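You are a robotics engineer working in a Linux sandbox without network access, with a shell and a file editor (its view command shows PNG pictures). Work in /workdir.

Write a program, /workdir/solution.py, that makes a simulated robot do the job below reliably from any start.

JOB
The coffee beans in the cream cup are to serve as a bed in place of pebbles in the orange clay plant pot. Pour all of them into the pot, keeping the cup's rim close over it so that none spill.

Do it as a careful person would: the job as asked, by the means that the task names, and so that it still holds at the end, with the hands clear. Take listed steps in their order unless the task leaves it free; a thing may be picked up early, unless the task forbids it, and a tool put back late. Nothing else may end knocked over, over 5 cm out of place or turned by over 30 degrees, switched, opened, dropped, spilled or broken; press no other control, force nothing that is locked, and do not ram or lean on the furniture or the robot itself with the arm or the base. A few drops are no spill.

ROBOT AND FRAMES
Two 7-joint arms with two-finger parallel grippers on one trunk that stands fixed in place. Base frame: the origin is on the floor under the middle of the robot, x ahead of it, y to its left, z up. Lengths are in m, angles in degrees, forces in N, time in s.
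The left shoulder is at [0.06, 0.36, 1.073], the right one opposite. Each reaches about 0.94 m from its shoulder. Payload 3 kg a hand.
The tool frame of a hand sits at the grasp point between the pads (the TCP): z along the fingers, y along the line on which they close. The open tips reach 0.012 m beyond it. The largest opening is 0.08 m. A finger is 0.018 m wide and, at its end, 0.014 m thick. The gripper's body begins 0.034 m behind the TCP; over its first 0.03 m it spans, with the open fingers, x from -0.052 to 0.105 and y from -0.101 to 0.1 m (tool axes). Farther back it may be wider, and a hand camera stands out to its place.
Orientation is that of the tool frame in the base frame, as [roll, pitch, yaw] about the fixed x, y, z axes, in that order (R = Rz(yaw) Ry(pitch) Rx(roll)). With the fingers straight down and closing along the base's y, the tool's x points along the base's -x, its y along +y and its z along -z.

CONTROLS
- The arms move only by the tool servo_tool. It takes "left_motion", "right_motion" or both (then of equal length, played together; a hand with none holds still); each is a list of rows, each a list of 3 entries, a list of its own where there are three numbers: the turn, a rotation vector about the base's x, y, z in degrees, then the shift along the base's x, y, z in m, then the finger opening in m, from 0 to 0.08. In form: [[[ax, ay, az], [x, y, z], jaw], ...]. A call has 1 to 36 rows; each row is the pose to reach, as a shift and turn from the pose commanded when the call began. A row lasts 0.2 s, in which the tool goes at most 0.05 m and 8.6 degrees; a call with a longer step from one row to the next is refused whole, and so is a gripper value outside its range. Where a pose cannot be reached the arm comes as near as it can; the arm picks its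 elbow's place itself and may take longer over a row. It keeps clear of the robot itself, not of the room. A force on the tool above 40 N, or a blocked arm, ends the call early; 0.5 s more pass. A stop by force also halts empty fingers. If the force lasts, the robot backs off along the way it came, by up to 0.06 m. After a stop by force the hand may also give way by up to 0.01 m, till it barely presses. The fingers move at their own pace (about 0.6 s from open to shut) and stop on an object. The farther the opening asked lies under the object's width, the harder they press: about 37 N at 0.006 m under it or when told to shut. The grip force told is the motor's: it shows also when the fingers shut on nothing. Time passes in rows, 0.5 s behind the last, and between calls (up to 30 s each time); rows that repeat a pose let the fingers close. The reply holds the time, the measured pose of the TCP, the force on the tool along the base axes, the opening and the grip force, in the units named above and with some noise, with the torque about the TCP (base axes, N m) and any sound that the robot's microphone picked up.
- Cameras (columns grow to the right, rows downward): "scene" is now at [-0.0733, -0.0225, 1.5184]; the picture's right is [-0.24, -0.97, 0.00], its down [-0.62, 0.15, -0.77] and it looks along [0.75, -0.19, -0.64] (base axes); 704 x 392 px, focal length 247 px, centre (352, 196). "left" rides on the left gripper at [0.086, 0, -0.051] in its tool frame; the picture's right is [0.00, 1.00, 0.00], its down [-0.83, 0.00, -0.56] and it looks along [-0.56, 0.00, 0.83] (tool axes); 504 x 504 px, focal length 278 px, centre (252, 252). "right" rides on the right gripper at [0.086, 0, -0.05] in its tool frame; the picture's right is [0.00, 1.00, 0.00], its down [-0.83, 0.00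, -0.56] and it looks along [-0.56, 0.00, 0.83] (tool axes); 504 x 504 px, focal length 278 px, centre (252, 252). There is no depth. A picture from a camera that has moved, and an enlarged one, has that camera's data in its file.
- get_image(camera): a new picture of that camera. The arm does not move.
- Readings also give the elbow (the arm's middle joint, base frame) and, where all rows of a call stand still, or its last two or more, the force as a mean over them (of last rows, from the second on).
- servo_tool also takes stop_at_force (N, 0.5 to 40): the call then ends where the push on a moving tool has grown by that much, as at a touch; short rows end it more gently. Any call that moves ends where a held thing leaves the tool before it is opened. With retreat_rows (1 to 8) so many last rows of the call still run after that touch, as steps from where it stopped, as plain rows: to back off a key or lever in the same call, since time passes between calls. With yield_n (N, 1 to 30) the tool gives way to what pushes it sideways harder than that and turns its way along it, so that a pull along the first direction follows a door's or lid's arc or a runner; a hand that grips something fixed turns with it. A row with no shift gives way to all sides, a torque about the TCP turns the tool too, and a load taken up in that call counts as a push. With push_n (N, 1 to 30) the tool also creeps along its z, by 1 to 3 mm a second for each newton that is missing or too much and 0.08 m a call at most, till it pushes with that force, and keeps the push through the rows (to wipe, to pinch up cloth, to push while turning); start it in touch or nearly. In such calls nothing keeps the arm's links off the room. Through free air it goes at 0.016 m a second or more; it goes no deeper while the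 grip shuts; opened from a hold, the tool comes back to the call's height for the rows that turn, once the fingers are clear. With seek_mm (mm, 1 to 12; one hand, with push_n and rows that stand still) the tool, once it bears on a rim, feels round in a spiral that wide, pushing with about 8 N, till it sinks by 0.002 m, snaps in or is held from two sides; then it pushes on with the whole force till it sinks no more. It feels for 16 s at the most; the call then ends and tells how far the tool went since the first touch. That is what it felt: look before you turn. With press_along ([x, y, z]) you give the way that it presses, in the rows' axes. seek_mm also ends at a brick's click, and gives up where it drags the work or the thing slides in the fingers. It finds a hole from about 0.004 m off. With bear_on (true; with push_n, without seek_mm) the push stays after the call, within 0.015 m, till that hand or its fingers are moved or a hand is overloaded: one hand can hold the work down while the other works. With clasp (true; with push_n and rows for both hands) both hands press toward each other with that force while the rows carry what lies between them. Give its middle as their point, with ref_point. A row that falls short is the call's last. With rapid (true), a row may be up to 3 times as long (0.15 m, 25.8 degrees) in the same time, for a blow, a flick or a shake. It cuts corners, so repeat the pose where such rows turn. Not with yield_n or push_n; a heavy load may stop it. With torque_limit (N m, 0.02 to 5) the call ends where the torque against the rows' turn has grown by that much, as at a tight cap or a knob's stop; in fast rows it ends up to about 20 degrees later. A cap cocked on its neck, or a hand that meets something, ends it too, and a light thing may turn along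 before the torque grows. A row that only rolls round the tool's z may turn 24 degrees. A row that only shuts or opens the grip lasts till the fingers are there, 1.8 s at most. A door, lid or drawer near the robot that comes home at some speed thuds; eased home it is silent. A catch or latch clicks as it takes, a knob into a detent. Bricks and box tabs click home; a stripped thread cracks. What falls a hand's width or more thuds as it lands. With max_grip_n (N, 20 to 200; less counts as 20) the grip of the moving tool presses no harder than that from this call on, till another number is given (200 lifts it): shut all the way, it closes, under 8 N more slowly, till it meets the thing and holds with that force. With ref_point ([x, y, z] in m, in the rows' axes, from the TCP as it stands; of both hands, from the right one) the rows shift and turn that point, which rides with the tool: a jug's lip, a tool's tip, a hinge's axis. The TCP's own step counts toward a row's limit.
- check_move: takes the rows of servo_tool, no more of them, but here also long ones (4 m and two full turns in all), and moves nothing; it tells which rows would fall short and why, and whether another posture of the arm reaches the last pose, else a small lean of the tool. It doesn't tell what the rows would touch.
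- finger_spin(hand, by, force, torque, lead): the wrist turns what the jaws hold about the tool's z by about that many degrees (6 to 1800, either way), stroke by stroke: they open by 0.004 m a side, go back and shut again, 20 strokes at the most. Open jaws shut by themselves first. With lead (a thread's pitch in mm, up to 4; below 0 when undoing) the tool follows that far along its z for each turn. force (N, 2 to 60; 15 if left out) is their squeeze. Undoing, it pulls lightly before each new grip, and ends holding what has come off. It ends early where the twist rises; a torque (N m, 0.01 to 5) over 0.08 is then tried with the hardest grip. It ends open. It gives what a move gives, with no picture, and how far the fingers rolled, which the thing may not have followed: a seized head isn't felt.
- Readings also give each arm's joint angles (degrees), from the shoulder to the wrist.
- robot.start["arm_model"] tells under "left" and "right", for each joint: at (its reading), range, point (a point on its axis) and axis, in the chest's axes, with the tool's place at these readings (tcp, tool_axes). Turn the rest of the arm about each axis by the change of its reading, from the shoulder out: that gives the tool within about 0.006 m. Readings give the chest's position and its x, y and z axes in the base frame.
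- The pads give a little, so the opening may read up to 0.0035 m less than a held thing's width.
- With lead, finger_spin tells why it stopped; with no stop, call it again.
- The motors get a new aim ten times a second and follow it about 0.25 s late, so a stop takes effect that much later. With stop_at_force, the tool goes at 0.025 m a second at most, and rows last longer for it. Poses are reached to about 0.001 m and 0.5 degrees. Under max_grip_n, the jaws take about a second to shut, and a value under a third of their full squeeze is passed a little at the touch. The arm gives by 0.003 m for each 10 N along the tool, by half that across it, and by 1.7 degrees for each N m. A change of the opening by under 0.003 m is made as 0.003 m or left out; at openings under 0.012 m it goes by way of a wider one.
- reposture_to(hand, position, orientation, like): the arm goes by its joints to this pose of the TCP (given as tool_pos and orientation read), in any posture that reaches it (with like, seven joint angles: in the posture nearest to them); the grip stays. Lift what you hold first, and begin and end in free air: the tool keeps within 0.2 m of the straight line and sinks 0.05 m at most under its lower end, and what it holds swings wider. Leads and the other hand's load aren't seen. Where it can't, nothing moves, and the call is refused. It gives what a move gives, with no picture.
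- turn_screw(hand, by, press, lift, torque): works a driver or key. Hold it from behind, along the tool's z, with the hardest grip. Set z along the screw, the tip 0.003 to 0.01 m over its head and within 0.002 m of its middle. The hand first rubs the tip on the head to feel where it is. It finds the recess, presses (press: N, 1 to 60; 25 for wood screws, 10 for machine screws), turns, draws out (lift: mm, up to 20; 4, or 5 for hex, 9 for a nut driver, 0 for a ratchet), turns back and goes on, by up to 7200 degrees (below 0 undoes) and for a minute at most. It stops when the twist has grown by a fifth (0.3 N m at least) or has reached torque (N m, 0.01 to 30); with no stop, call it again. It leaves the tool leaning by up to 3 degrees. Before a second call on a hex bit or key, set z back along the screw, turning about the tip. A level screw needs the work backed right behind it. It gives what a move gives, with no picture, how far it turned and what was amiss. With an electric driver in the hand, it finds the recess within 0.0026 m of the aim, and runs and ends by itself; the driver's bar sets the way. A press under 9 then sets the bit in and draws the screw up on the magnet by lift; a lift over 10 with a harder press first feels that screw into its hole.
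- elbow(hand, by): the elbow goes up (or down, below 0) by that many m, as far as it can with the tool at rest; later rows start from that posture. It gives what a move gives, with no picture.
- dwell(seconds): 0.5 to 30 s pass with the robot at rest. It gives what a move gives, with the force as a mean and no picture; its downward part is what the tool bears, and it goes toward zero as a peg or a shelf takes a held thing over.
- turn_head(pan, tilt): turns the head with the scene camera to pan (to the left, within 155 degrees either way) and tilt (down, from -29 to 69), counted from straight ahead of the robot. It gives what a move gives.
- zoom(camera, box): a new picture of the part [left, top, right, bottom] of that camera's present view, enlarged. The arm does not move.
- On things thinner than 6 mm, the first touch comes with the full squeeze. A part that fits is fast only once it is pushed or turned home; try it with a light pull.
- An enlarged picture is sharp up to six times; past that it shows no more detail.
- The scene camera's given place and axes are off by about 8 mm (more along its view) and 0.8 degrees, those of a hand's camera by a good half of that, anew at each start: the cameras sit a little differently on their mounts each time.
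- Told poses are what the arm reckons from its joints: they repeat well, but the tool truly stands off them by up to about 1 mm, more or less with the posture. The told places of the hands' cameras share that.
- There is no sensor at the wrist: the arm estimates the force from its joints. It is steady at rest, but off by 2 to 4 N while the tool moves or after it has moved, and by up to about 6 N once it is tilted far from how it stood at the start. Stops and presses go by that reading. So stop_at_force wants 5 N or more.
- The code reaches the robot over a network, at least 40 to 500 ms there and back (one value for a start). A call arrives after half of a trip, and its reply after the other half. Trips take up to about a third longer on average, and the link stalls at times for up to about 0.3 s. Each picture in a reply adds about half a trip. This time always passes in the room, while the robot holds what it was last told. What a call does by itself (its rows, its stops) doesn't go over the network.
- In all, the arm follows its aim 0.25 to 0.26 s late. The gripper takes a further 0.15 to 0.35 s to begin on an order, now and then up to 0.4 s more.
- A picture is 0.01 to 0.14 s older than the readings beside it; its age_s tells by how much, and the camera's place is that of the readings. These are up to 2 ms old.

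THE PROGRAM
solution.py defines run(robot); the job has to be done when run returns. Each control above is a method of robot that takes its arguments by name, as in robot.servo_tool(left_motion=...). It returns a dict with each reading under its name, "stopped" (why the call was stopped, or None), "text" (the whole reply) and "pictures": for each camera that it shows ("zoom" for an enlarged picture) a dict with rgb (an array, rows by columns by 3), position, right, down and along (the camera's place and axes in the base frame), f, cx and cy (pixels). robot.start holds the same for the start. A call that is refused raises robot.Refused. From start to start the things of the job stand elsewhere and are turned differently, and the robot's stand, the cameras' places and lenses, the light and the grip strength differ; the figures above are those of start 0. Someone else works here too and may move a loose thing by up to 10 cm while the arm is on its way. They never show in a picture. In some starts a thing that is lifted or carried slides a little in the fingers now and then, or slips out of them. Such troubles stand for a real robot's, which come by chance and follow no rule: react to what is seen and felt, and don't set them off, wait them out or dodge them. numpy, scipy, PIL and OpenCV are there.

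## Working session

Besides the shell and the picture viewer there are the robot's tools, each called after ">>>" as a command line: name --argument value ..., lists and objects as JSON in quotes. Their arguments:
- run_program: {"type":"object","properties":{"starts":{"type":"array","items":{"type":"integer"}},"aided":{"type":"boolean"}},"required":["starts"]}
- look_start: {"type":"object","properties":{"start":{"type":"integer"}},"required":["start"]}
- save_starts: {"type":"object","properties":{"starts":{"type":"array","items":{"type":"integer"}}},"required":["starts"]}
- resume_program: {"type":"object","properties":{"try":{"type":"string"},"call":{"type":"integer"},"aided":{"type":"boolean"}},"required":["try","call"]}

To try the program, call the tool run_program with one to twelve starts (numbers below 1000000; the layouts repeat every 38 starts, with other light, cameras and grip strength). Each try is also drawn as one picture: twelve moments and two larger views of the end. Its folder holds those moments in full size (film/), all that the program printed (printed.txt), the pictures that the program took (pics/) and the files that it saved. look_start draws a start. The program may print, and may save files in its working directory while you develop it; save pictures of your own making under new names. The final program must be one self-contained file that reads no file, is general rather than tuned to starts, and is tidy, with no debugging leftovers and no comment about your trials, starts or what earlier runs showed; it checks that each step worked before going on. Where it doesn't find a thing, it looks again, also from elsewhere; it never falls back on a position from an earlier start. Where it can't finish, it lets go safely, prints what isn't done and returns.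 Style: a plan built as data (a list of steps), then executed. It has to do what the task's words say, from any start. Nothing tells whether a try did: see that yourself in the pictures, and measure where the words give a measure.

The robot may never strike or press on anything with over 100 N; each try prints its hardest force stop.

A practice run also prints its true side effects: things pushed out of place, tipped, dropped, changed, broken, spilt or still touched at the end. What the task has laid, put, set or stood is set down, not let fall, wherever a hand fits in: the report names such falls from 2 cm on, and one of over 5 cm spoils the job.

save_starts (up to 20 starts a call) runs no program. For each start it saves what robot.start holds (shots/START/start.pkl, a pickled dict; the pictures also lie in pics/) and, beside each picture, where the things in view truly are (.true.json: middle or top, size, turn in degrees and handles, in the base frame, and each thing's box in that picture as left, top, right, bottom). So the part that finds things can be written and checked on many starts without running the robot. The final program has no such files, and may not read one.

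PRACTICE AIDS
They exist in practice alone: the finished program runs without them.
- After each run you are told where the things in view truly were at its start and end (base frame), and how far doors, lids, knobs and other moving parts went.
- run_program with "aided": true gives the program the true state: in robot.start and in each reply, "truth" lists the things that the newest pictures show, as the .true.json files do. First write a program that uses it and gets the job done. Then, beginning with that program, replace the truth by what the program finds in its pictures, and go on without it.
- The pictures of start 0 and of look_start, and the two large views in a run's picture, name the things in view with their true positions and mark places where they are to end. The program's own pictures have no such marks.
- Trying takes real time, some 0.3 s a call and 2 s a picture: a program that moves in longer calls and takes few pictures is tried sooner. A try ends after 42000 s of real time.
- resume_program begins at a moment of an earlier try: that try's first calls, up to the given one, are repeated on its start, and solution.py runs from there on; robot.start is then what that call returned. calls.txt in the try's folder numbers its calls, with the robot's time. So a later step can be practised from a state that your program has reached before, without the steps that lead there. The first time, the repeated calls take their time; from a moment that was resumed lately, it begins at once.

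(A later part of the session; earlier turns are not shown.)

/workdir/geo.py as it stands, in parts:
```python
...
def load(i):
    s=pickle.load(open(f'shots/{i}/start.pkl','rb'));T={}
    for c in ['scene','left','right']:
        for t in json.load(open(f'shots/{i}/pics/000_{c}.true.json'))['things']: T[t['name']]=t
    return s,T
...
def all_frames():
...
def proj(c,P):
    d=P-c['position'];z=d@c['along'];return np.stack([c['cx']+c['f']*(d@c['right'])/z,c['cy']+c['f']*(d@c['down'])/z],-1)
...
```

View /workdir/v/a.png

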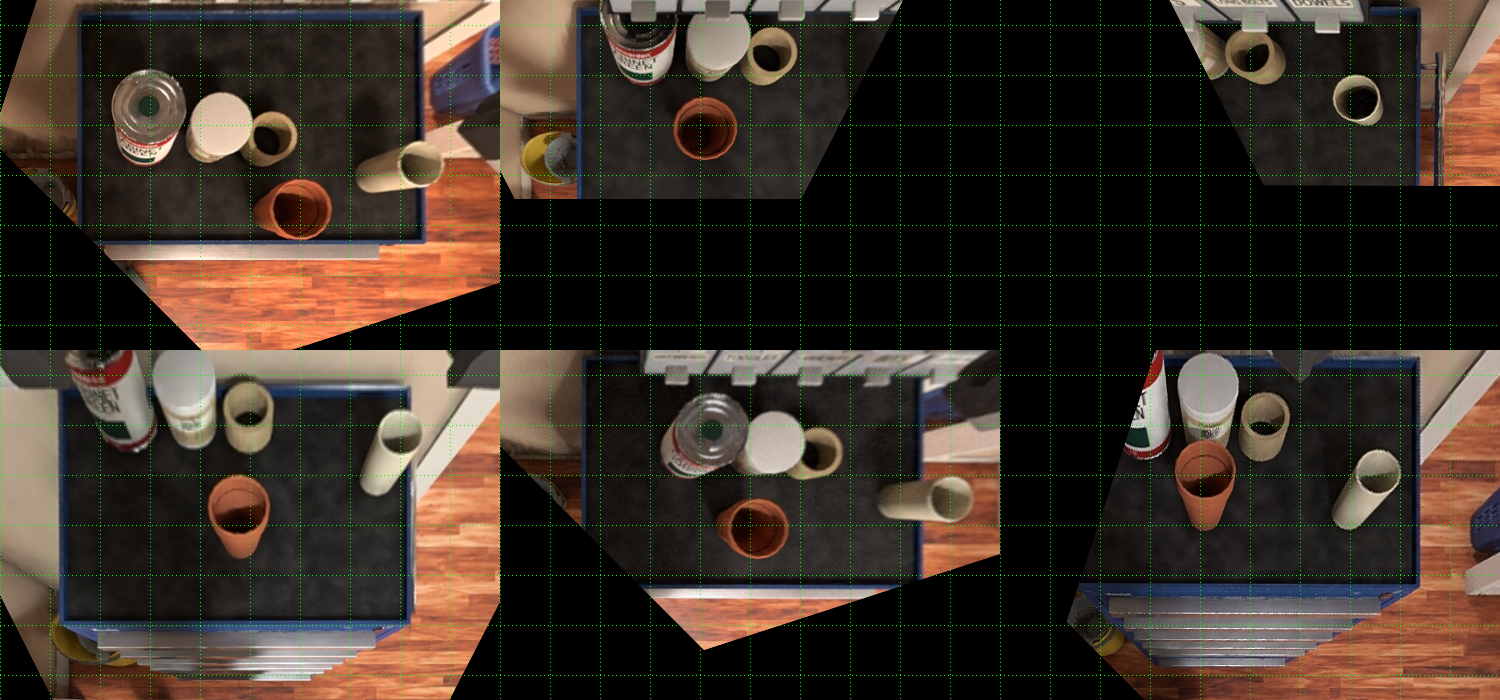

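```bash
cd /workdir; mkdir -p src; cat > src/a_head.py <<'E'
"""Pour the coffee beans from the cream cup into the orange clay pot."""
from dataclasses import dataclass, field

import cv2
import numpy as np
from scipy import ndimage
from scipy.optimize import least_squares
from scipy.spatial.transform import Rotation

# Sizes of the things (m).
CUP_R, CUP_H = 0.0375, 0.080
POT_R, POT_FOOT_R, POT_H = 0.0495, 0.033, 0.088
TOP_LENGTH, TOP_DEPTH = 0.68, 0.46      # the tool chest's top
CABINET_FRONT, CABINET_FOOT = 0.085, 0.14  # wall cabinet: behind the top's middle, above the top

HANDS = ("left", "right")
OPEN = 0.08
UP = np.array([0.0, 0.0, 1.0])


class Trouble(Exception):
    """A step did not work."""


# ---------------------------------------------------------------- geometry

def spin(axis, angle):
    """Rotation matrices about a coordinate axis (0, 1, 2) for an array of angles in degrees."""
    angle = np.radians(np.asarray(angle, float))
    i, j = (axis + 1) % 3, (axis + 2) % 3
    turn = np.zeros(angle.shape + (3, 3))
    turn[..., axis, axis] = 1
    turn[..., i, i] = turn[..., j, j] = np.cos(angle)
    turn[..., j, i] = np.sin(angle)
    turn[..., i, j] = -np.sin(angle)
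    return turn


def apply(turn, vector):
    return (turn @ np.asarray(vector)[..., None])[..., 0]


def inverse(turn):
    return np.swapaxes(turn, -1, -2)


def unit(vector):
    return vector / np.linalg.norm(vector, axis=-1, keepdims=True)


def bearing(vector):
    return np.degrees(np.arctan2(vector[..., 1], vector[..., 0]))


def circle(radius, count, height=0.0):
    angle = np.arange(count) * 2 * np.pi / count
    return np.stack([radius * np.cos(angle), radius * np.sin(angle), np.full(count, height)], -1)


def side_grip(heading, slant):
    """Tool axes that point along a heading, slanted down, jaws level and camera on top."""
    level = np.array([[0.0, 0.0, 1.0], [0.0, -1.0, 0.0], [1.0, 0.0, 0.0]])
    return spin(2, heading) @ spin(1, slant) @ level


def box_distance(points, low, high):
    gap = np.maximum(np.asarray(low) - points, points - np.asarray(high))
    return np.linalg.norm(np.maximum(gap, 0), axis=-1) + np.minimum(gap.max(-1), 0)


def cylinder_distance(points, rim, radius):
    """Distance from an upright solid cylinder whose top has its middle at rim."""
    out = np.linalg.norm(points[..., :2] - rim[:2], axis=-1) - radius
    over = points[..., 2] - rim[2]
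    return np.hypot(np.maximum(out, 0), np.maximum(over, 0)) + np.minimum(np.maximum(out, over), 0)


E
cat > src/b_arm.py <<'E'
# ---------------------------------------------------------------- the arm

def hand_balls():
    """Balls (x, y, z, radius) in the tool frame that cover the open hand and its camera."""
    balls = [(0, y, -0.053, 0.020) for y in np.linspace(-0.085, 0.085, 11)]
    balls += [(0, y, -0.078, 0.030) for y in np.linspace(-0.076, 0.076, 7)]
    for side in (-1, 1):
        balls += [(0, side * 0.046, 0.003, 0.011), (0, side * 0.050, -0.012, 0.011),
                  (0, side * 0.056, -0.027, 0.012), (0, side * 0.065, -0.125, 0.028),
                  (-0.040, side * 0.010, -0.066, 0.016), (-0.040, side * 0.010, -0.088, 0.016)]
    balls += [(0.091, 0, -0.059, 0.020), (0.066, 0, -0.075, 0.011), (0.045, 0, -0.088, 0.011),
              (0, 0, -0.135, 0.046), (0, 0, -0.175, 0.046), (0, 0, -0.210, 0.048), (0, 0, -0.245, 0.048)]
    return np.array(balls)


HAND_BALLS = hand_balls()


class Arm:
    """Kinematics of one arm for whole batches of joint angles (radians)."""

    def __init__(self, start, hand):
        model = start["arm_model"][hand]
        chest, axes = np.array(start["chest position"]), np.array(start["chest axes"])
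        self.hand = hand
        self.home = np.radians(model["at"])
        self.low, self.high = np.radians(model["range"]).T
        self.points = np.array(model["point"]) @ axes + chest
        self.axes = unit(np.array(model["axis"]) @ axes)
        self.tcp = np.array(model["tcp"]) @ axes + chest
        self.tool = Rotation.from_matrix((np.array(model["tool_axes"]) @ axes).T).as_matrix()
        self.shoulder = self.points[0]
        self.side = np.sign(self.shoulder[1])
        self.cross = np.array([np.cross(np.eye(3), axis) for axis in self.axes])
        self.balls = self.link_balls()

    def link_balls(self):
        """For the upper arm, elbow and forearm: joint number -> balls at the home posture."""
        shoulder, upper, elbow, wrist = self.points[[1, 2, 3, 4]]
        along = -self.side * self.axes[4]
        bulge = -self.side * self.axes[5]
        hinge = self.axes[3]
        return {
            2: np.array([[*(shoulder + k * (upper - shoulder)), 0.065] for k in (0.45, 0.75)]
                        + [[*(elbow + k * hinge), 0.06] for k in (-0.06, 0.06)]),
            3: np.array([[*(wrist - k * along), 0.06] for k in (0.33, 0.27)]),
            4: np.array([[*(wrist - back * along + out * bulge), radius] for back, out, radius in (
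                (0.22, 0.0, 0.057), (0.18, 0.05, 0.045), (0.13, 0.08, 0.034), (0.07, 0.09, 0.036),
                (0.0, 0.082, 0.052), (0.0, 0.035, 0.055), (0.0, -0.005, 0.052))]),
        }

    def forward(self, q):
        """Tool place, tool axes, Jacobian and link balls."""
        turn, shift = np.broadcast_to(np.eye(3), (len(q), 3, 3)), np.zeros((len(q), 3))
        points, axes, balls = [], [], []
        for i, cross in enumerate(self.cross):
            angle = (q[:, i] - self.home[i])[:, None, None]
            points.append(turn @ self.points[i] + shift)
            axes.append(turn @ self.axes[i])
            turn = turn @ (np.eye(3) + np.sin(angle) * cross + (1 - np.cos(angle)) * (cross @ cross))
            shift = points[-1] - turn @ self.points[i]
            if i in self.balls:
                balls.append(self.balls[i][:, :3] @ inverse(turn) + shift[:, None])
        place = turn @ self.tcp + shift
        points, axes = np.stack(points, 1), np.stack(axes, 1)
        jacobian = inverse(np.concatenate([np.cross(axes, place[:, None] - points), axes], 2))
        return place, turn @ self.tool, jacobian, np.concatenate(balls, 1)

    @property
    def radii(self):
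        return np.concatenate([balls[:, 3] for balls in self.balls.values()])

    def all_balls(self, q):
        """Middles and radii of the balls that cover the arm with its hand."""
        place, turn, _, links = self.forward(q)
        hand = HAND_BALLS[:, :3] @ inverse(turn) + place[:, None]
        return np.concatenate([links, hand], 1), np.r_[self.radii, HAND_BALLS[:, 3]]

    def follow(self, q, place, turn, rounds):
        """Reach a pose by the least joint motion, as the robot does; also gives the miss (m) and link balls."""
        for left in range(rounds, -1, -1):
            now, axes, jacobian, balls = self.forward(q)
            twist = 0.5 * np.cross(axes, turn, axis=-2).sum(-1)
            if left == 0:
                off = np.linalg.norm(axes - turn, axis=(-2, -1))
                return q, np.linalg.norm(place - now, axis=-1) + 0.1 * off, balls
            error = np.concatenate([place - now, twist], -1)
            square = jacobian @ inverse(jacobian) + 1e-4 * np.eye(6)
            step = (inverse(jacobian) @ np.linalg.solve(square, error[..., None]))[..., 0]
            step *= np.minimum(1, 0.6 / (np.abs(step).max(-1, keepdims=True) + 1e-9))
            q = np.clip(q + step, self.low, self.high)

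    def spare(self, q):
        """Degrees left to the nearest joint limit."""
        return np.degrees(np.minimum(q - self.low, self.high - q).min(-1))


E
cat > ovl.py <<'E'
exec(open('src/a_head.py').read()+open('src/b_arm.py').read())
import pickle,json,geo
s=pickle.load(open('shots/0/start.pkl','rb'));A=Arm(s,'right');L=pickle.load(open('runs/004_start0/log.pkl','rb'))
ims=[]
for f,k in [('026',18),('033',23),('040',28),('047',33)]:
    c={a:np.array(b) for a,b in json.load(open(f'runs/004_start0/pics/{f}_zoom.json')).items()}
    im=cv2.imread(f'runs/004_start0/pics/{f}_zoom.png')
    P,r=A.all_balls(np.radians([L[k][2]['right_joint angles']]))
    for p,rr in zip(P[0],r):
        u=geo.proj(c,p);cv2.circle(im,(int(u[0]),int(u[1])),int(c['f']*rr/((p-c['position'])@c['along'])),(0,255,0),1)
    ims.append(cv2.resize(im,(800,445)))
s=pickle.load(open('shots/17/start.pkl','rb'));c=s['pictures']['scene'];im=c['rgb'][:,:,::-1].copy()
for h in HANDS:
    A=Arm(s,h);P,r=A.all_balls(A.home[None])
    for p,rr in zip(P[0],r):
        if (p-c['position'])@c['along']>0.1:u=geo.proj(c,p);cv2.circle(im,(int(u[0]),int(u[1])),int(c['f']*rr/((p-c['position'])@c['along'])),(0,255,0),1)
ims[3]=cv2.resize(im,(800,445))
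cv2.imwrite('v/a.png',np.vstack([np.hstack(ims[:2]),np.hstack(ims[2:])]))
E
python ovl.py
```

```text
(no output)
```

View /workdir/v/a.png

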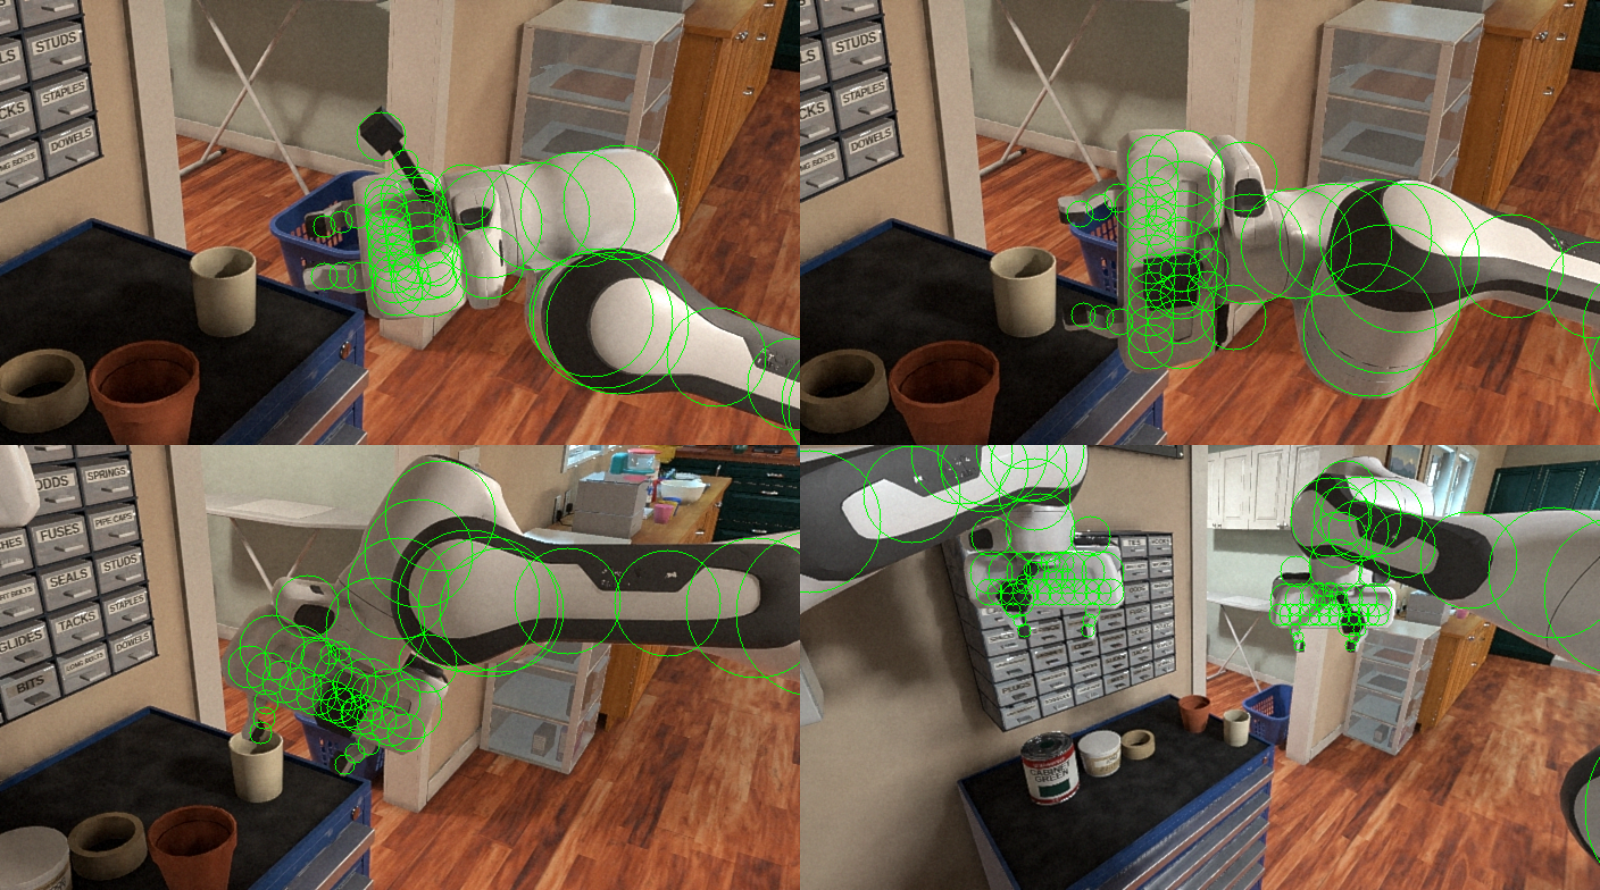

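```bash
cd /workdir; python - <<'E'
s=open('src/b_arm.py').read()
s=s.replace("""(0.0, -0.005, 0.052))]),
""","""(0.0, -0.005, 0.052))]),
            5: np.array([[*((wrist + self.tcp - 0.21 * self.tool[:, 2]) / 2), 0.05]]),
""").replace("For the upper arm, elbow and forearm:","For the links from the upper arm to the wrist:")
open('src/b_arm.py','w').write(s)
E
cat > src/c_plan.py <<'E'
# ---------------------------------------------------------------- the room

CELL = 0.005


@dataclass
class Room:
    """What the arm has to keep clear of."""
    middle: np.ndarray            # of the chest's top
    axes: np.ndarray              # columns: along the wall, toward the wall, up
    clutter: np.ndarray = None    # distances from the other things on the top, on a grid
    parked: tuple = None          # balls of the idle arm

    GRID_LOW = np.array([-0.42, -0.31, 0.0])
    GRID_SHAPE = (168, 124, 46)

    def local(self, points):
        return (points - self.middle) @ self.axes

    def grid(self):
        """Middles of the grid's cells in the base frame."""
        cells = np.stack(np.indices(self.GRID_SHAPE), -1)
        return (self.GRID_LOW + (cells + 0.5) * CELL) @ self.axes.T + self.middle

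    def set_clutter(self, filled):
        outside = ndimage.distance_transform_edt(~filled) if filled.any() else np.full(filled.shape, 99.0)
        self.clutter = CELL * (outside - ndimage.distance_transform_edt(filled) - 0.5)

    def distance(self, points):
        """Distance from the wall, its cabinet and the other things."""
        local = self.local(points)
        wall = TOP_DEPTH / 2 + 0.005 - local[..., 1]
        cabinet = box_distance(local, [-0.27, CABINET_FRONT, CABINET_FOOT], [0.285, 1.0, 1.0])
        cells = ((local - self.GRID_LOW) / CELL).astype(int)
        inside = np.clip(cells, 0, np.array(self.GRID_SHAPE) - 1)
        things = self.clutter[inside[..., 0], inside[..., 1], inside[..., 2]]
        return np.minimum(np.minimum(wall, cabinet), things)

    def clearance(self, points, radii, solids=()):
        """Least gap of balls from the room and from upright cylinders (rim, radius)."""
        half = np.array([TOP_LENGTH / 2 + 0.05, TOP_DEPTH / 2 + 0.035])
        gap = np.minimum(self.distance(points), box_distance(self.local(points), [*-half, -1.0], [*half, 0.008]))
        for rim, radius in solids:
            gap = np.minimum(gap, cylinder_distance(points, rim, radius))
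        return (gap - radii).min(-1)

    def robot_clearance(self, points, radii):
        """Least gap of balls from the robot's head mast and idle arm."""
        gap = box_distance(points, [-0.25, -0.10, 0.0], [0.0, 0.10, 1.65])
        if self.parked is not None:
            middles, sizes = self.parked
            square = (points ** 2).sum(-1)[..., None] - 2 * points @ middles.T + (middles ** 2).sum(-1)
            gap = np.minimum(gap, (np.sqrt(np.maximum(square, 0)) - sizes).min(-1))
        return (gap - radii).min(-1)


# ---------------------------------------------------------------- motion planning

FULL_TILT = 130.0
TILTS = np.linspace(0, FULL_TILT, 14)
STAND_OFF = 0.085     # the hand waits this far back from its grip
RIM_GAP = 0.008       # between the tilted cup and the pot's rim
CUP_POINTS = np.concatenate([circle(CUP_R, 10, -depth) for depth in (0, CUP_H / 2, CUP_H)])

# A way of doing the job is a row of these numbers, each within its range (degrees, m).
CHOICES = {
    "heading": (-75, 75),        # of the grip, from the line between shoulder and cup
    "slant": (12, 50),           # of the fingers below the level
    "lip": (-85, 85),            # where on the rim the beans leave, from the side far from the hand
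    "carry_turn": (-100, 100),   # about the vertical, on the way to the pot
    "early_turn": (-100, 100),   # about the vertical, in the first half of the tilt
    "late_turn": (-110, 110),    # and in the second half
    "aim_x": (-0.012, 0.012),    # of the lip, from the pot's middle
    "aim_y": (-0.012, 0.012),
    "extra_gap": (0.0, 0.018),   # more height of the lip
    "extra_lift": (0.0, 0.06),   # more height while carrying
}
LOWEST, HIGHEST = np.array(list(CHOICES.values()), float).T


def named(rows):
    return dict(zip(CHOICES, np.moveaxis(rows, -1, 0)))


def grip_in_cup(slant):
    """Tool place and axes in the cup's frame (origin in the middle of its rim), with the palm just clear."""
    angle = np.radians(slant)
    depth = np.interp(slant, [12, 30, 50], [0.018, 0.013, 0.010])
    short = np.maximum(CUP_R - (0.0315 - depth * np.sin(angle)) / np.cos(angle), 0.0)
    return np.stack([-short, 0 * short, -depth], -1), side_grip(0 * slant, slant)


def pouring_pose(way, heading, pot, tilt):
    """Place and axes of the cup, tilted with its lip close over the pot; heading is the upright cup's."""
    half = FULL_TILT / 2
    toward = (heading + way["carry_turn"] + way["lip"] + way["early_turn"] * min(tilt / half, 1)
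              + way["late_turn"] * max(tilt / half - 1, 0))
    turn = spin(2, toward) @ spin(1, tilt) @ spin(2, -way["lip"])
    before = np.interp(tilt, [0, 50, 90, 120], [0.024, 0.022, 0.014, 0.008])
    ahead = spin(2, toward)[..., 0]
    aim = np.stack([way["aim_x"], way["aim_y"], 0 * way["aim_x"]], -1) - before * ahead
    overlap = POT_R + (aim * ahead).sum(-1)
    cosine, sine = np.cos(np.radians(tilt)), np.sin(np.radians(tilt))
    rise = max(cosine, 0) * np.minimum(CUP_H, overlap / max(sine, 1e-6))
    height = RIM_GAP + way["extra_gap"] + rise + way["extra_lift"] * max(1 - tilt / 40, 0)
    lip = pot + aim + height[..., None] * UP
    return lip - apply(turn, CUP_R * spin(2, way["lip"])[..., 0]), turn


def carry_poses(way, heading, cup, pot):
    """Poses of the upright cup: straight up from where it is, then across to the pot."""
    over, _ = pouring_pose(way, heading, pot, 0.0)
    raised = cup + (over[..., 2:] - cup[2]) * UP
    poses = [(cup + share * (raised - cup), spin(2, heading)) for share in (1 / 3, 2 / 3, 1)]
    return poses + [(raised + share * (over - raised), spin(2, heading + share * way["carry_turn"]))
                    for share in np.linspace(0, 1, 9)[1:]]


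def tool_pose(cup_pose, hold):
    return cup_pose[0] + apply(cup_pose[1], hold[0]), cup_pose[1] @ hold[1]


def rehearse(arm, room, pot, q, poses, hold, bare=0):
    """Run through poses of the cup (the first few with an empty hand); the margins are 1 when ample, 0 when used up."""
    count = len(q)
    gap, own, spare, bend = (np.full(count, 999.0) for _ in range(4))
    miss, jump, travel = (np.zeros(count) for _ in range(3))
    radii = np.r_[arm.radii, HAND_BALLS[:, 3]]
    for k, pose in enumerate(poses):
        place, turn = tool_pose(pose, hold)
        after, off, links = arm.follow(q, place, turn, 3)
        step = np.degrees(np.abs(after - q).max(-1))
        q, miss, jump, travel = after, np.maximum(miss, off), np.maximum(jump, step), travel + step
        balls = np.concatenate([links, HAND_BALLS[:, :3] @ inverse(turn) + place[:, None]], 1)
        gap = np.minimum(gap, room.clearance(balls, radii, [(pot, POT_R)]))
        own = np.minimum(own, room.robot_clearance(balls[:, ::3], radii[::3]))
        if k >= bare:
            gap = np.minimum(gap, room.distance(CUP_POINTS @ inverse(pose[1]) + pose[0][:, None]).min(-1))
        spare, bend = np.minimum(spare, arm.spare(q)), np.minimum(bend, np.degrees(q[:, 3]))
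    margins = np.stack([(gap - 0.004) / 0.018, (own - 0.03) / 0.05, (spare - 2) / 14, (bend - 33) / 14,
                        (42 - jump) / 20, np.maximum(1 - miss / 0.002, -2 - 10 * miss)], -1)
    return margins, travel


def cost_of(way, margins, travel):
    lack = np.maximum(1 - margins, 0)
    return (np.minimum(lack ** 2, 2 * lack) @ [3, 1, 1, 1, 1, 1] + 3 * (margins.min(-1) < 0) + travel / 1000
            + ((way["slant"] - 28) / 40) ** 2 + (way["late_turn"] / 250) ** 2 + (way["carry_turn"] / 300) ** 2
            + (way["aim_x"] ** 2 + way["aim_y"] ** 2) / 0.018 ** 2 + way["extra_gap"] / 0.03 + way["extra_lift"] / 0.3)


def evolve(judge, rows, q, rng, rounds=7, keep=30, brood=12, jiggle=0.25):
    """Improve random ways by selection; judge(rows, q) gives costs, margins and the postures that it used."""
    cost, margins, q = judge(rows, q)
    for k in range(rounds):
        best = np.argsort(cost)[:keep]
        rows, q, cost, margins = rows[best], q[best], cost[best], margins[best]
        scale = 0.75 ** k * rng.uniform(0.2, 1.2, (keep * brood, 1))
        young = np.repeat(rows, brood, 0)
        young = np.clip(young + 0.14 * scale * (HIGHEST - LOWEST) * rng.normal(size=young.shape), LOWEST, HIGHEST)
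        young_q = np.repeat(q, brood, 0) + jiggle * 2 * scale * rng.normal(size=(keep * brood, 7))
        young_cost, young_margins, young_q = judge(young, young_q)
        rows, q = np.concatenate([rows, young]), np.concatenate([q, young_q])
        cost, margins = np.r_[cost, young_cost], np.concatenate([margins, young_margins])
    best = np.argmin(cost)
    return rows[best], q[best], cost[best], margins[best]


def random_ways(rng, count):
    rows = rng.uniform(LOWEST, HIGHEST, (count, len(CHOICES)))
    rows[:, -4:] *= rng.uniform(0, 1, (count, 1))
    return rows


def plan_grip(arm, room, cup, pot, rng):
    """Choose a grip and a posture from which the whole pour can be made."""
    line = bearing(cup - arm.shoulder)

    def lay_out(rows):
        way = named(rows)
        heading, hold = line + way["heading"], grip_in_cup(way["slant"])
        upright = spin(2, heading)
        back = -STAND_OFF * (upright @ hold[1])[..., 2]
        poses = [(cup + share * back, upright) for share in (1, 0.5, 0)] + carry_poses(way, heading, cup, pot)
        return way, hold, poses + [pouring_pose(way, heading, pot, tilt) for tilt in TILTS[1:]]

    def judge(rows, q):
        way, hold, poses = lay_out(rows)
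        q = arm.follow(np.clip(q, arm.low, arm.high), *tool_pose(poses[0], hold), 12)[0]
        margins, travel = rehearse(arm, room, pot, q, poses, hold, bare=2)
        return cost_of(way, margins, travel), margins, q

    rows = random_ways(rng, 20000)
    _, hold, poses = lay_out(rows)
    strain = np.zeros(len(rows))
    for pose in [poses[2]] + poses[-14::3] + poses[-1:]:
        place, turn = tool_pose(pose, hold)
        balls = HAND_BALLS[::2, :3] @ inverse(turn) + place[:, None]
        strain += np.maximum(0.01 - room.clearance(balls, HAND_BALLS[::2, 3], [(pot, POT_R)]), 0)
        strain += np.maximum(np.linalg.norm(place - 0.21 * turn[..., 2] - arm.shoulder, axis=-1) - 0.74, 0)
    rows = rows[np.argsort(strain)[:2000]]
    q = rng.uniform(np.radians([-60, -60, -90, 50, -160, -20, -200]), np.radians([100, 80, 90, 150, 160, 90, 110]),
                    (len(rows), 7))
    return evolve(judge, rows, q, rng)


E
cat > study.py <<'E'
import sys,time,os
os.environ['OMP_NUM_THREADS']=os.environ['OPENBLAS_NUM_THREADS']='1'
exec(''.join(open(f'src/{f}.py').read() for f in ['a_head','b_arm','c_plan']))
import geo
np.set_printoptions(precision=2,suppress=True,linewidth=200)
D,F,REF=geo.all_frames()
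def true_room(i):
    o,t,n=F[i];T=D[i][1]
    room=Room(np.r_[o+0.095*n,0.96],np.array([[*t,0],[*n,0],[0,0,1]]).T)
    G=room.local(room.grid())+[0,0.095,0];fill=np.zeros(Room.GRID_SHAPE,bool)
    pot=room.local(np.array(T['clay pot']['centre']))+[0,0.095,0]
    cn=(np.array(T['cabinet green can']['centre'][:2])-o)@n if 'cabinet green can' in T else (0.08 if i==0 else max(0.11,pot[1]+0.12) if pot[0]<0.12 else 0.11)
    for a,r,h in [(0.026,0.045,0.036),(-0.082,0.052,0.075),(-0.208,0.054,0.125)]:
        if np.hypot(a-pot[0],cn-pot[1])>r+0.05: fill|=(np.hypot(G[...,0]-a,G[...,1]-cn)<r+0.004)&(G[...,2]<h+0.01)
    room.set_clutter(fill);return room,np.array(T['coffee bean cup']['centre'])+[0,0,.04],np.array(T['clay pot']['centre'])+[0,0,.044]
if __name__=='__main__':
  for i in eval(sys.argv[1]):
    room,cup,pot=true_room(i)
    for h in ['right','left']:
        A=Arm(D[i][0],h);t=time.time()
        if max(np.linalg.norm(p-A.shoulder) for p in (cup,pot))>0.96: continue
        row,q,c,m=plan_grip(A,room,cup,pot,np.random.default_rng(0))
        print(i,h[0],'%.2f'%c,m.clip(-9,1).round(1),(row*[1,1,1,1,1,1,1e3,1e3,1e3,1e3]).round().astype(int),np.degrees(q).round().astype(int),'%.0fs'%(time.time()-t),flush=True)
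        if c<0.8: break
E
python study.py 'range(0,19)' > s1.txt 2>&1 & python study.py 'range(19,38)' > s2.txt 2>&1; wait; cat s1.txt s2.txt
```

```text
0 r 0.16 [1. 1. 1. 1. 1. 1.] [-21  29  -1 -17 -28 -18  -1   0   0   1] [ -26   24   56  112 -109   35  -72] 4s
1 r 0.23 [1. 1. 1. 1. 1. 1.] [62 30 23 15 89 14  1  0  0  4] [-33  31  43  97  48  55  74] 4s
2 r 0.20 [1.  1.  0.9 1.  1.  1. ] [-29  28 -24  36 -49  -4   0   1   1   0] [ -23   28   56  108 -108   48  -71] 4s
3 r 0.20 [1. 1. 1. 1. 1. 1.] [ 19  32 -18  21 -82  -8   0  -3   0   0] [ -35   50   63  101  -71    5 -158] 4s
4 r 0.18 [1. 1. 1. 1. 1. 1.] [-30  26 -23  12 -23 -14   0  -2   0   6] [ -12   11   46  122 -105   40  -60] 4s
5 r 0.19 [1. 1. 1. 1. 1. 1.] [-24  27   2 -10 -17 -11  -1   1   0   4] [  68  -37  -80  137 -119   58  -68] 4s
6 r 7.37 [-0.1  1.   1.   0.6  0.9  1. ] [  7  42  -5 -56 -72  24   2   2   0   0] [  12   40   13   79    0   15 -192] 4s
6 l 7.94 [-0.2  1.   1.   0.9  1.   1. ] [ 26  27  25  -1  61 -25   1  -2   2  18] [ 54  47 -41  80 -46  11 -97] 4s
7 r 0.14 [1. 1. 1. 1. 1. 1.] [-56  30   3  11 -45  -2  -1   0   0   0] [  3  25  43 103 -84  73 -64] 4s
8 r 0.16 [1. 1. 1. 1. 1. 1.] [-30  27 -16 -18 -21  -8  -1   1   0   0] [ -23   32   64  111 -111   53  -70] 4s
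9 r 0.26 [0.9 1.  1.  0.9 1.  1. ] [-44  22 -28  28 -33 -26  -2   1   1   3] [  -9   23   49  112 -101   65  -59] 4s
10 r 0.14 [1. 1. 1. 1. 1. 1.] [-43  26 -16   7 -12 -11   1   0   0   0] [  -1   35   48   97 -102   66  -69] 4s
11 r 15.28 [-1.  1.  1.  1.  1.  1.] [32 23 61 23 62 14  0  0  0  1] [-5 43 42 85 65 19 77] 5s
11 l 15.24 [-1.  1.  1.  1.  1.  1.] [ 46  30 -76  31 -66 -21   0   0   0   0] [ -2  33  41  93 -92  63 -73] 4s
12 r 0.25 [1. 1. 1. 1. 1. 1.] [60 28 24 21 75 19  0 -1  0  3] [ 41  44 -44  78  93  83  70] 4s
13 r 0.26 [1. 1. 1. 1. 1. 1.] [-39  22 -24   7 -23 -30  -2  -3   0   2] [-20  -2  66 135 -97  48 -50] 4s
14 r 0.15 [1. 1. 1. 1. 1. 1.] [-41  30 -17   6 -18  -5   0  -1   0   0] [  9  39  35  83 -91  57 -79] 4s
15 r 0.17 [1. 1. 1. 1. 1. 1.] [-35  26  -8   5   0 -24  -1   1   0   0] [ -15   19   51  115 -103   50  -63] 4s
16 r 10.63 [-0.5  1.   0.4  1.   1.   1. ] [ 18  20  73 -46  38  11  -4  -6   2   7] [ -51   58   76  107 -153    4  -87] 4s
16 l 9.20 [-0.3  0.9  0.7  1.   1.   1. ] [48 14 62 11 24 10 -8 -9  1  0] [ 96  55 -68  99 -49  29 -67] 4s
17 r 1.37 [0.7 1.  0.9 0.8 1.  1. ] [ 34  14  50 -21  23  21  -8   3  13  23] [ 52  36 -53 106 124  65  58] 5s
17 l 1.16 [0.8 1.  1.  0.6 0.9 1. ] [19 20 44  0 35 63 -4  2 10 34] [  56   40  -32   83 -102    9  -52] 4s
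18 r 0.25 [1.  0.9 1.  1.  1.  1. ] [34 18 25 28 25 -3 -1  2  0  1] [ 34  45 -30  78 111  51  70] 4s
19 r 0.24 [1. 1. 1. 1. 1. 1.] [-20  25 -26  -4 -24 -25   0  -1   1   4] [  26   -4    5  135 -123   25  -44] 4s
20 r 0.16 [1. 1. 1. 1. 1. 1.] [-21  32 -22  -6 -12 -22   0   0   0   0] [  -9   34   49   97 -102   36  -86] 4s
21 r 15.97 [-1.1  1.   1.   1.   1.   1. ] [  0  30 -45  41 -55   2   0   0   0   0] [  16   40    6   83  -64   -5 -122] 4s
21 l 16.01 [-1.1  1.   1.   1.   1.   1. ] [ 48  36 -11  30  24  10  -1   1   1   5] [  7  47  40  70 -87  67 -86] 4s
22 r 1.45 [0.4 1.  1.  1.  1.  1. ] [ 20  30 -16  53 -53 -46   0   2   0   4] [ -38   64   70   91  -78   11 -164] 4s
22 l 2.12 [0.3 1.  1.  0.9 0.8 1. ] [ 34  23 -34  70 -26 -22   0  -3   4   0] [ 41  42 -11  75 -80  33 -77] 4s
23 r 0.16 [1. 1. 1. 1. 1. 1.] [ 34  32 -21   9 -70  -3   1   1   0   1] [ -61   65   82  115  -58   15 -193] 4s
24 r 0.21 [1. 1. 1. 1. 1. 1.] [-62  29  -5  44  -8 -17   1   0   0   0] [ 40  23  -5  98 -67  67 -65] 4s
25 r 0.17 [1. 1. 1. 1. 1. 1.] [-28  29  12 -20 -39  16   1   0   0   0] [ -13   12   48  120 -102   37  -64] 4s
26 r 0.20 [1. 1. 1. 1. 1. 1.] [-64  34 -21  37 -13 -19  -2  -1   0   0] [  3  22  46 105 -76  78 -62] 4s
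27 r 8.38 [-0.2  1.   0.7  1.   1.   1. ] [-56  33  70  18  50  17  -5 -12   8   5] [  2  23  58 110 -83  74 -64] 4s
27 l 8.22 [-0.1  1.   1.   1.   1.   1. ] [ 60  16  70 -23  16  39  -8 -12   9   7] [ 69  14 -17 119 -78  72 -50] 4s
28 r 0.15 [1. 1. 1. 1. 1. 1.] [-37  30 -11   2 -35  -5   0   1   0   0] [ -4  27  38 101 -93  50 -73] 4s
29 r 0.18 [1. 1. 1. 1. 1. 1.] [-30  28  17 -21 -53  -6  -1  -1   0   1] [ -25   33   62  108 -110   53  -72] 4s
30 r 0.15 [1. 1. 1. 1. 1. 1.] [-16  27 -14   6 -23 -15   0   0   0   0] [ -49   40   80  119 -124   45  -77] 4s
31 r 1.17 [0.5 1.  1.  1.  1.  1. ] [-40  27 -21  53 -91 -20   0   0   0  12] [ -61   52  112  149 -111   93  -63] 4s
31 l 1.15 [0.5 1.  1.  1.  1.  1. ] [63 20 15 16 29 21  1  1  1 12] [ 94  31 -35  99 -63  63 -62] 4s
32 r 0.15 [1. 1. 1. 1. 1. 1.] [-64  28 -12  13  24 -17   1  -1   0   0] [-10  22  63 115 -82  86 -55] 4s
33 r 0.91 [0.5 1.  1.  1.  1.  1. ] [ -5  34 -21 -26 -43  -8   2  -1   0   0] [  -8   51   54   81  -95   25 -117] 4s
33 l 1.19 [0.5 1.  0.9 1.  1.  1. ] [ 48  42 -30   6 -14 -34  -1   0   1   2] [ -2  35  41  85 -76  64 -85] 4s
34 r 0.16 [1. 1. 1. 1. 1. 1.] [-40  26  -9  18 -43   6   0   1   0   1] [ -12   28   55  108 -103   63  -65] 4s
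35 r 0.15 [1. 1. 1. 1. 1. 1.] [-45  33 -12   0 -12 -15   0   0   0   0] [ -5  34  45  92 -91  64 -76] 4s
36 r 0.16 [1. 1. 1. 1. 1. 1.] [-46  25  12  10 -42 -10   0   1   0   0] [-15  22  54 114 -97  66 -61] 4s
37 r 0.15 [1. 1. 1. 1. 1. 1.] [-54  26 -15  28   1 -27  -1   0   0   0] [ -4  30  48 102 -93  77 -62] 4s
```

```bash
cd /workdir; cat > stats.py <<'E'
import geo,numpy as np,cv2
np.set_printoptions(precision=2,suppress=True,linewidth=200)
D,F,REF=geo.all_frames()
def samp(c,P):
    u=geo.proj(c,P).round().astype(int);h,w=c['rgb'].shape[:2];ok=(u[:,0]>=0)&(u[:,0]<w)&(u[:,1]>=0)&(u[:,1]<h)
    return cv2.GaussianBlur(c['rgb'],(0,0),0.8)[u[ok,1],u[ok,0]].astype(float)
S={k:[] for k in['mat','mat95','cup','pot','floor']}
for i in range(38):
    o,t,n=F[i];s,T=D[i]
    for k,c in s['pictures'].items():
        u,v=np.meshgrid(np.arange(-.32,.32,.01),np.arange(-.11,.05,.01));P=np.c_[o+u.ravel()[:,None]*t+v.ravel()[:,None]*n,np.full(u.size,.96)]
        x=samp(c,P)
        if len(x)>300:
            m=np.median(x,0);S['mat'].append(m);x=x[x.max(1)<m.max()*2];S['mat95'].append(np.percentile(x,95,0))
        for nm,key,r in[('cup','coffee bean cup',.03),('pot','clay pot',.032)]:
            a=np.random.rand(300,3)-.5;x=samp(c,np.array(T[key]['centre'])+a*[r,r,.05])
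            if len(x)>250:S[nm].append(np.median(x,0))
        P=np.c_[o+u.ravel()[:,None]*t+(v.ravel()[:,None]-.5)*n,np.zeros(u.size)];x=samp(c,P)
        if len(x)>300:S['floor'].append(np.median(x,0))
for k,v in S.items():
    v=np.array(v);print(k,len(v));p=[0,2,10,50,90,98,100]
    print('  max',np.percentile(v.max(1),p),'\n  g/r',np.percentile(v[:,1]/v[:,0],p),'\n  b/r',np.percentile(v[:,2]/v[:,0],p))
print([ (round(D[i][0]['pictures']['scene']['f']),round(D[i][0]['pictures']['right']['f'])) for i in range(38)])
for i in range(0,38,6):
    s=D[i][0]
    from scipy.spatial.transform import Rotation as R
    M=R.from_euler('xyz',s['right_orientation'],degrees=True).as_matrix();c=s['pictures']['right']
    print(1e3*(c['position']-s['right_tool_pos'])@M,c['along']@M,c['right']@M,s['pictures']['scene']['position'])
E
python stats.py
```

```text
mat 113
  max [20.   25.   28.   35.   48.8  54.76 59.  ] 
  g/r [0.66 0.76 0.84 0.89 0.95 0.99 1.  ] 
  b/r [0.49 0.58 0.71 0.8  0.89 0.94 1.03]
mat95 113
  max [26.   31.   37.   44.25 64.   72.76 75.05] 
  g/r [0.66 0.73 0.79 0.89 0.95 0.98 1.  ] 
  b/r [0.59 0.6  0.71 0.81 0.93 1.03 1.22]
cup 112
  max [  6.    19.98  83.   142.5  186.35 205.89 211.  ] 
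  g/r [0.67 0.74 0.8  0.88 0.92 0.96 0.97] 
  b/r [0.33 0.5  0.55 0.7  0.79 0.82 0.83]
pot 109
  max [ 11.    15.    21.    76.   145.   163.68 169.  ] 
  g/r [0.13 0.14 0.17 0.42 0.52 0.55 0.55] 
  b/r [0.   0.04 0.05 0.23 0.34 0.36 0.38]
floor 85
  max [ 26.    29.    62.6  165.   212.   238.32 245.  ] 
  g/r [0.49 0.5  0.54 0.59 0.81 0.95 1.  ] 
  b/r [0.32 0.34 0.39 0.44 0.69 0.95 1.02]
[(247, 278), (239, 278), (258, 278), (294, 278), (321, 278), (260, 278), (303, 278), (257, 278), (278, 278), (301, 278), (316, 278), (254, 278), (288, 278), (277, 278), (274, 278), (258, 278), (275, 278), (314, 278), (267, 278), (274, 278), (304, 278), (311, 278), (273, 278), (270, 278), (242, 278), (324, 278), (294, 278), (279, 278), (272, 278), (248, 278), (292, 278), (237, 278), (255, 278), (326, 278), (289, 278), (256, 278), (295, 278), (302, 278)]
[ 85.7   0.1 -49.9] [-0.56  0.    0.83] [ 0.  1. -0.] [-0.07 -0.02  1.52]
[ 86.5   -0.39 -50.1 ] [-0.56  0.    0.83] [ 0.  1. -0.] [-0.07 -0.01  1.53]
[ 86.17  -0.3  -49.7 ] [-0.56 -0.    0.83] [-0.  1.  0.] [-0.06  0.    1.54]
[ 85.8   -0.35 -49.9 ] [-0.56  0.    0.83] [ 0.  1. -0.] [-0.07  0.02  1.54]
[ 86.1   -0.15 -50.2 ] [-0.56  0.    0.83] [ 0.  1. -0.] [-0.07 -0.    1.53]
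[ 86.23   0.5  -49.8 ] [-0.56 -0.    0.83] [-0.  1. -0.] [-0.07 -0.    1.53]
[ 86.1  -0.4 -49.9] [-0.56 -0.    0.83] [-0.  1.  0.] [-0.07  0.01  1.52]
```

```bash
cd /workdir; python - <<'E'
import geo,cv2,numpy as np
rows=[]
for i,c in [(0,'right'),(1,'right'),(2,'right'),(3,'left'),(7,'right'),(9,'left')]:
    s,T=geo.load(i);im=s['pictures'][c]['rgb'][300:504,:,::-1];rows.append(cv2.resize(im,None,fx=1.8,fy=1.8,interpolation=cv2.INTER_CUBIC))
rows.append(cv2.resize(cv2.imread('runs/004_start0/pics/003_right.png')[300:],None,fx=1.8,fy=1.8,interpolation=cv2.INTER_CUBIC))
rows.append(cv2.resize(cv2.imread('runs/003_start0/pics/008_right.png')[300:],None,fx=1.8,fy=1.8,interpolation=cv2.INTER_CUBIC))
cv2.imwrite('v/a.png',np.vstack([np.hstack(rows[k:k+2]) for k in range(0,8,2)]))
E
```

```text
(no output)
```

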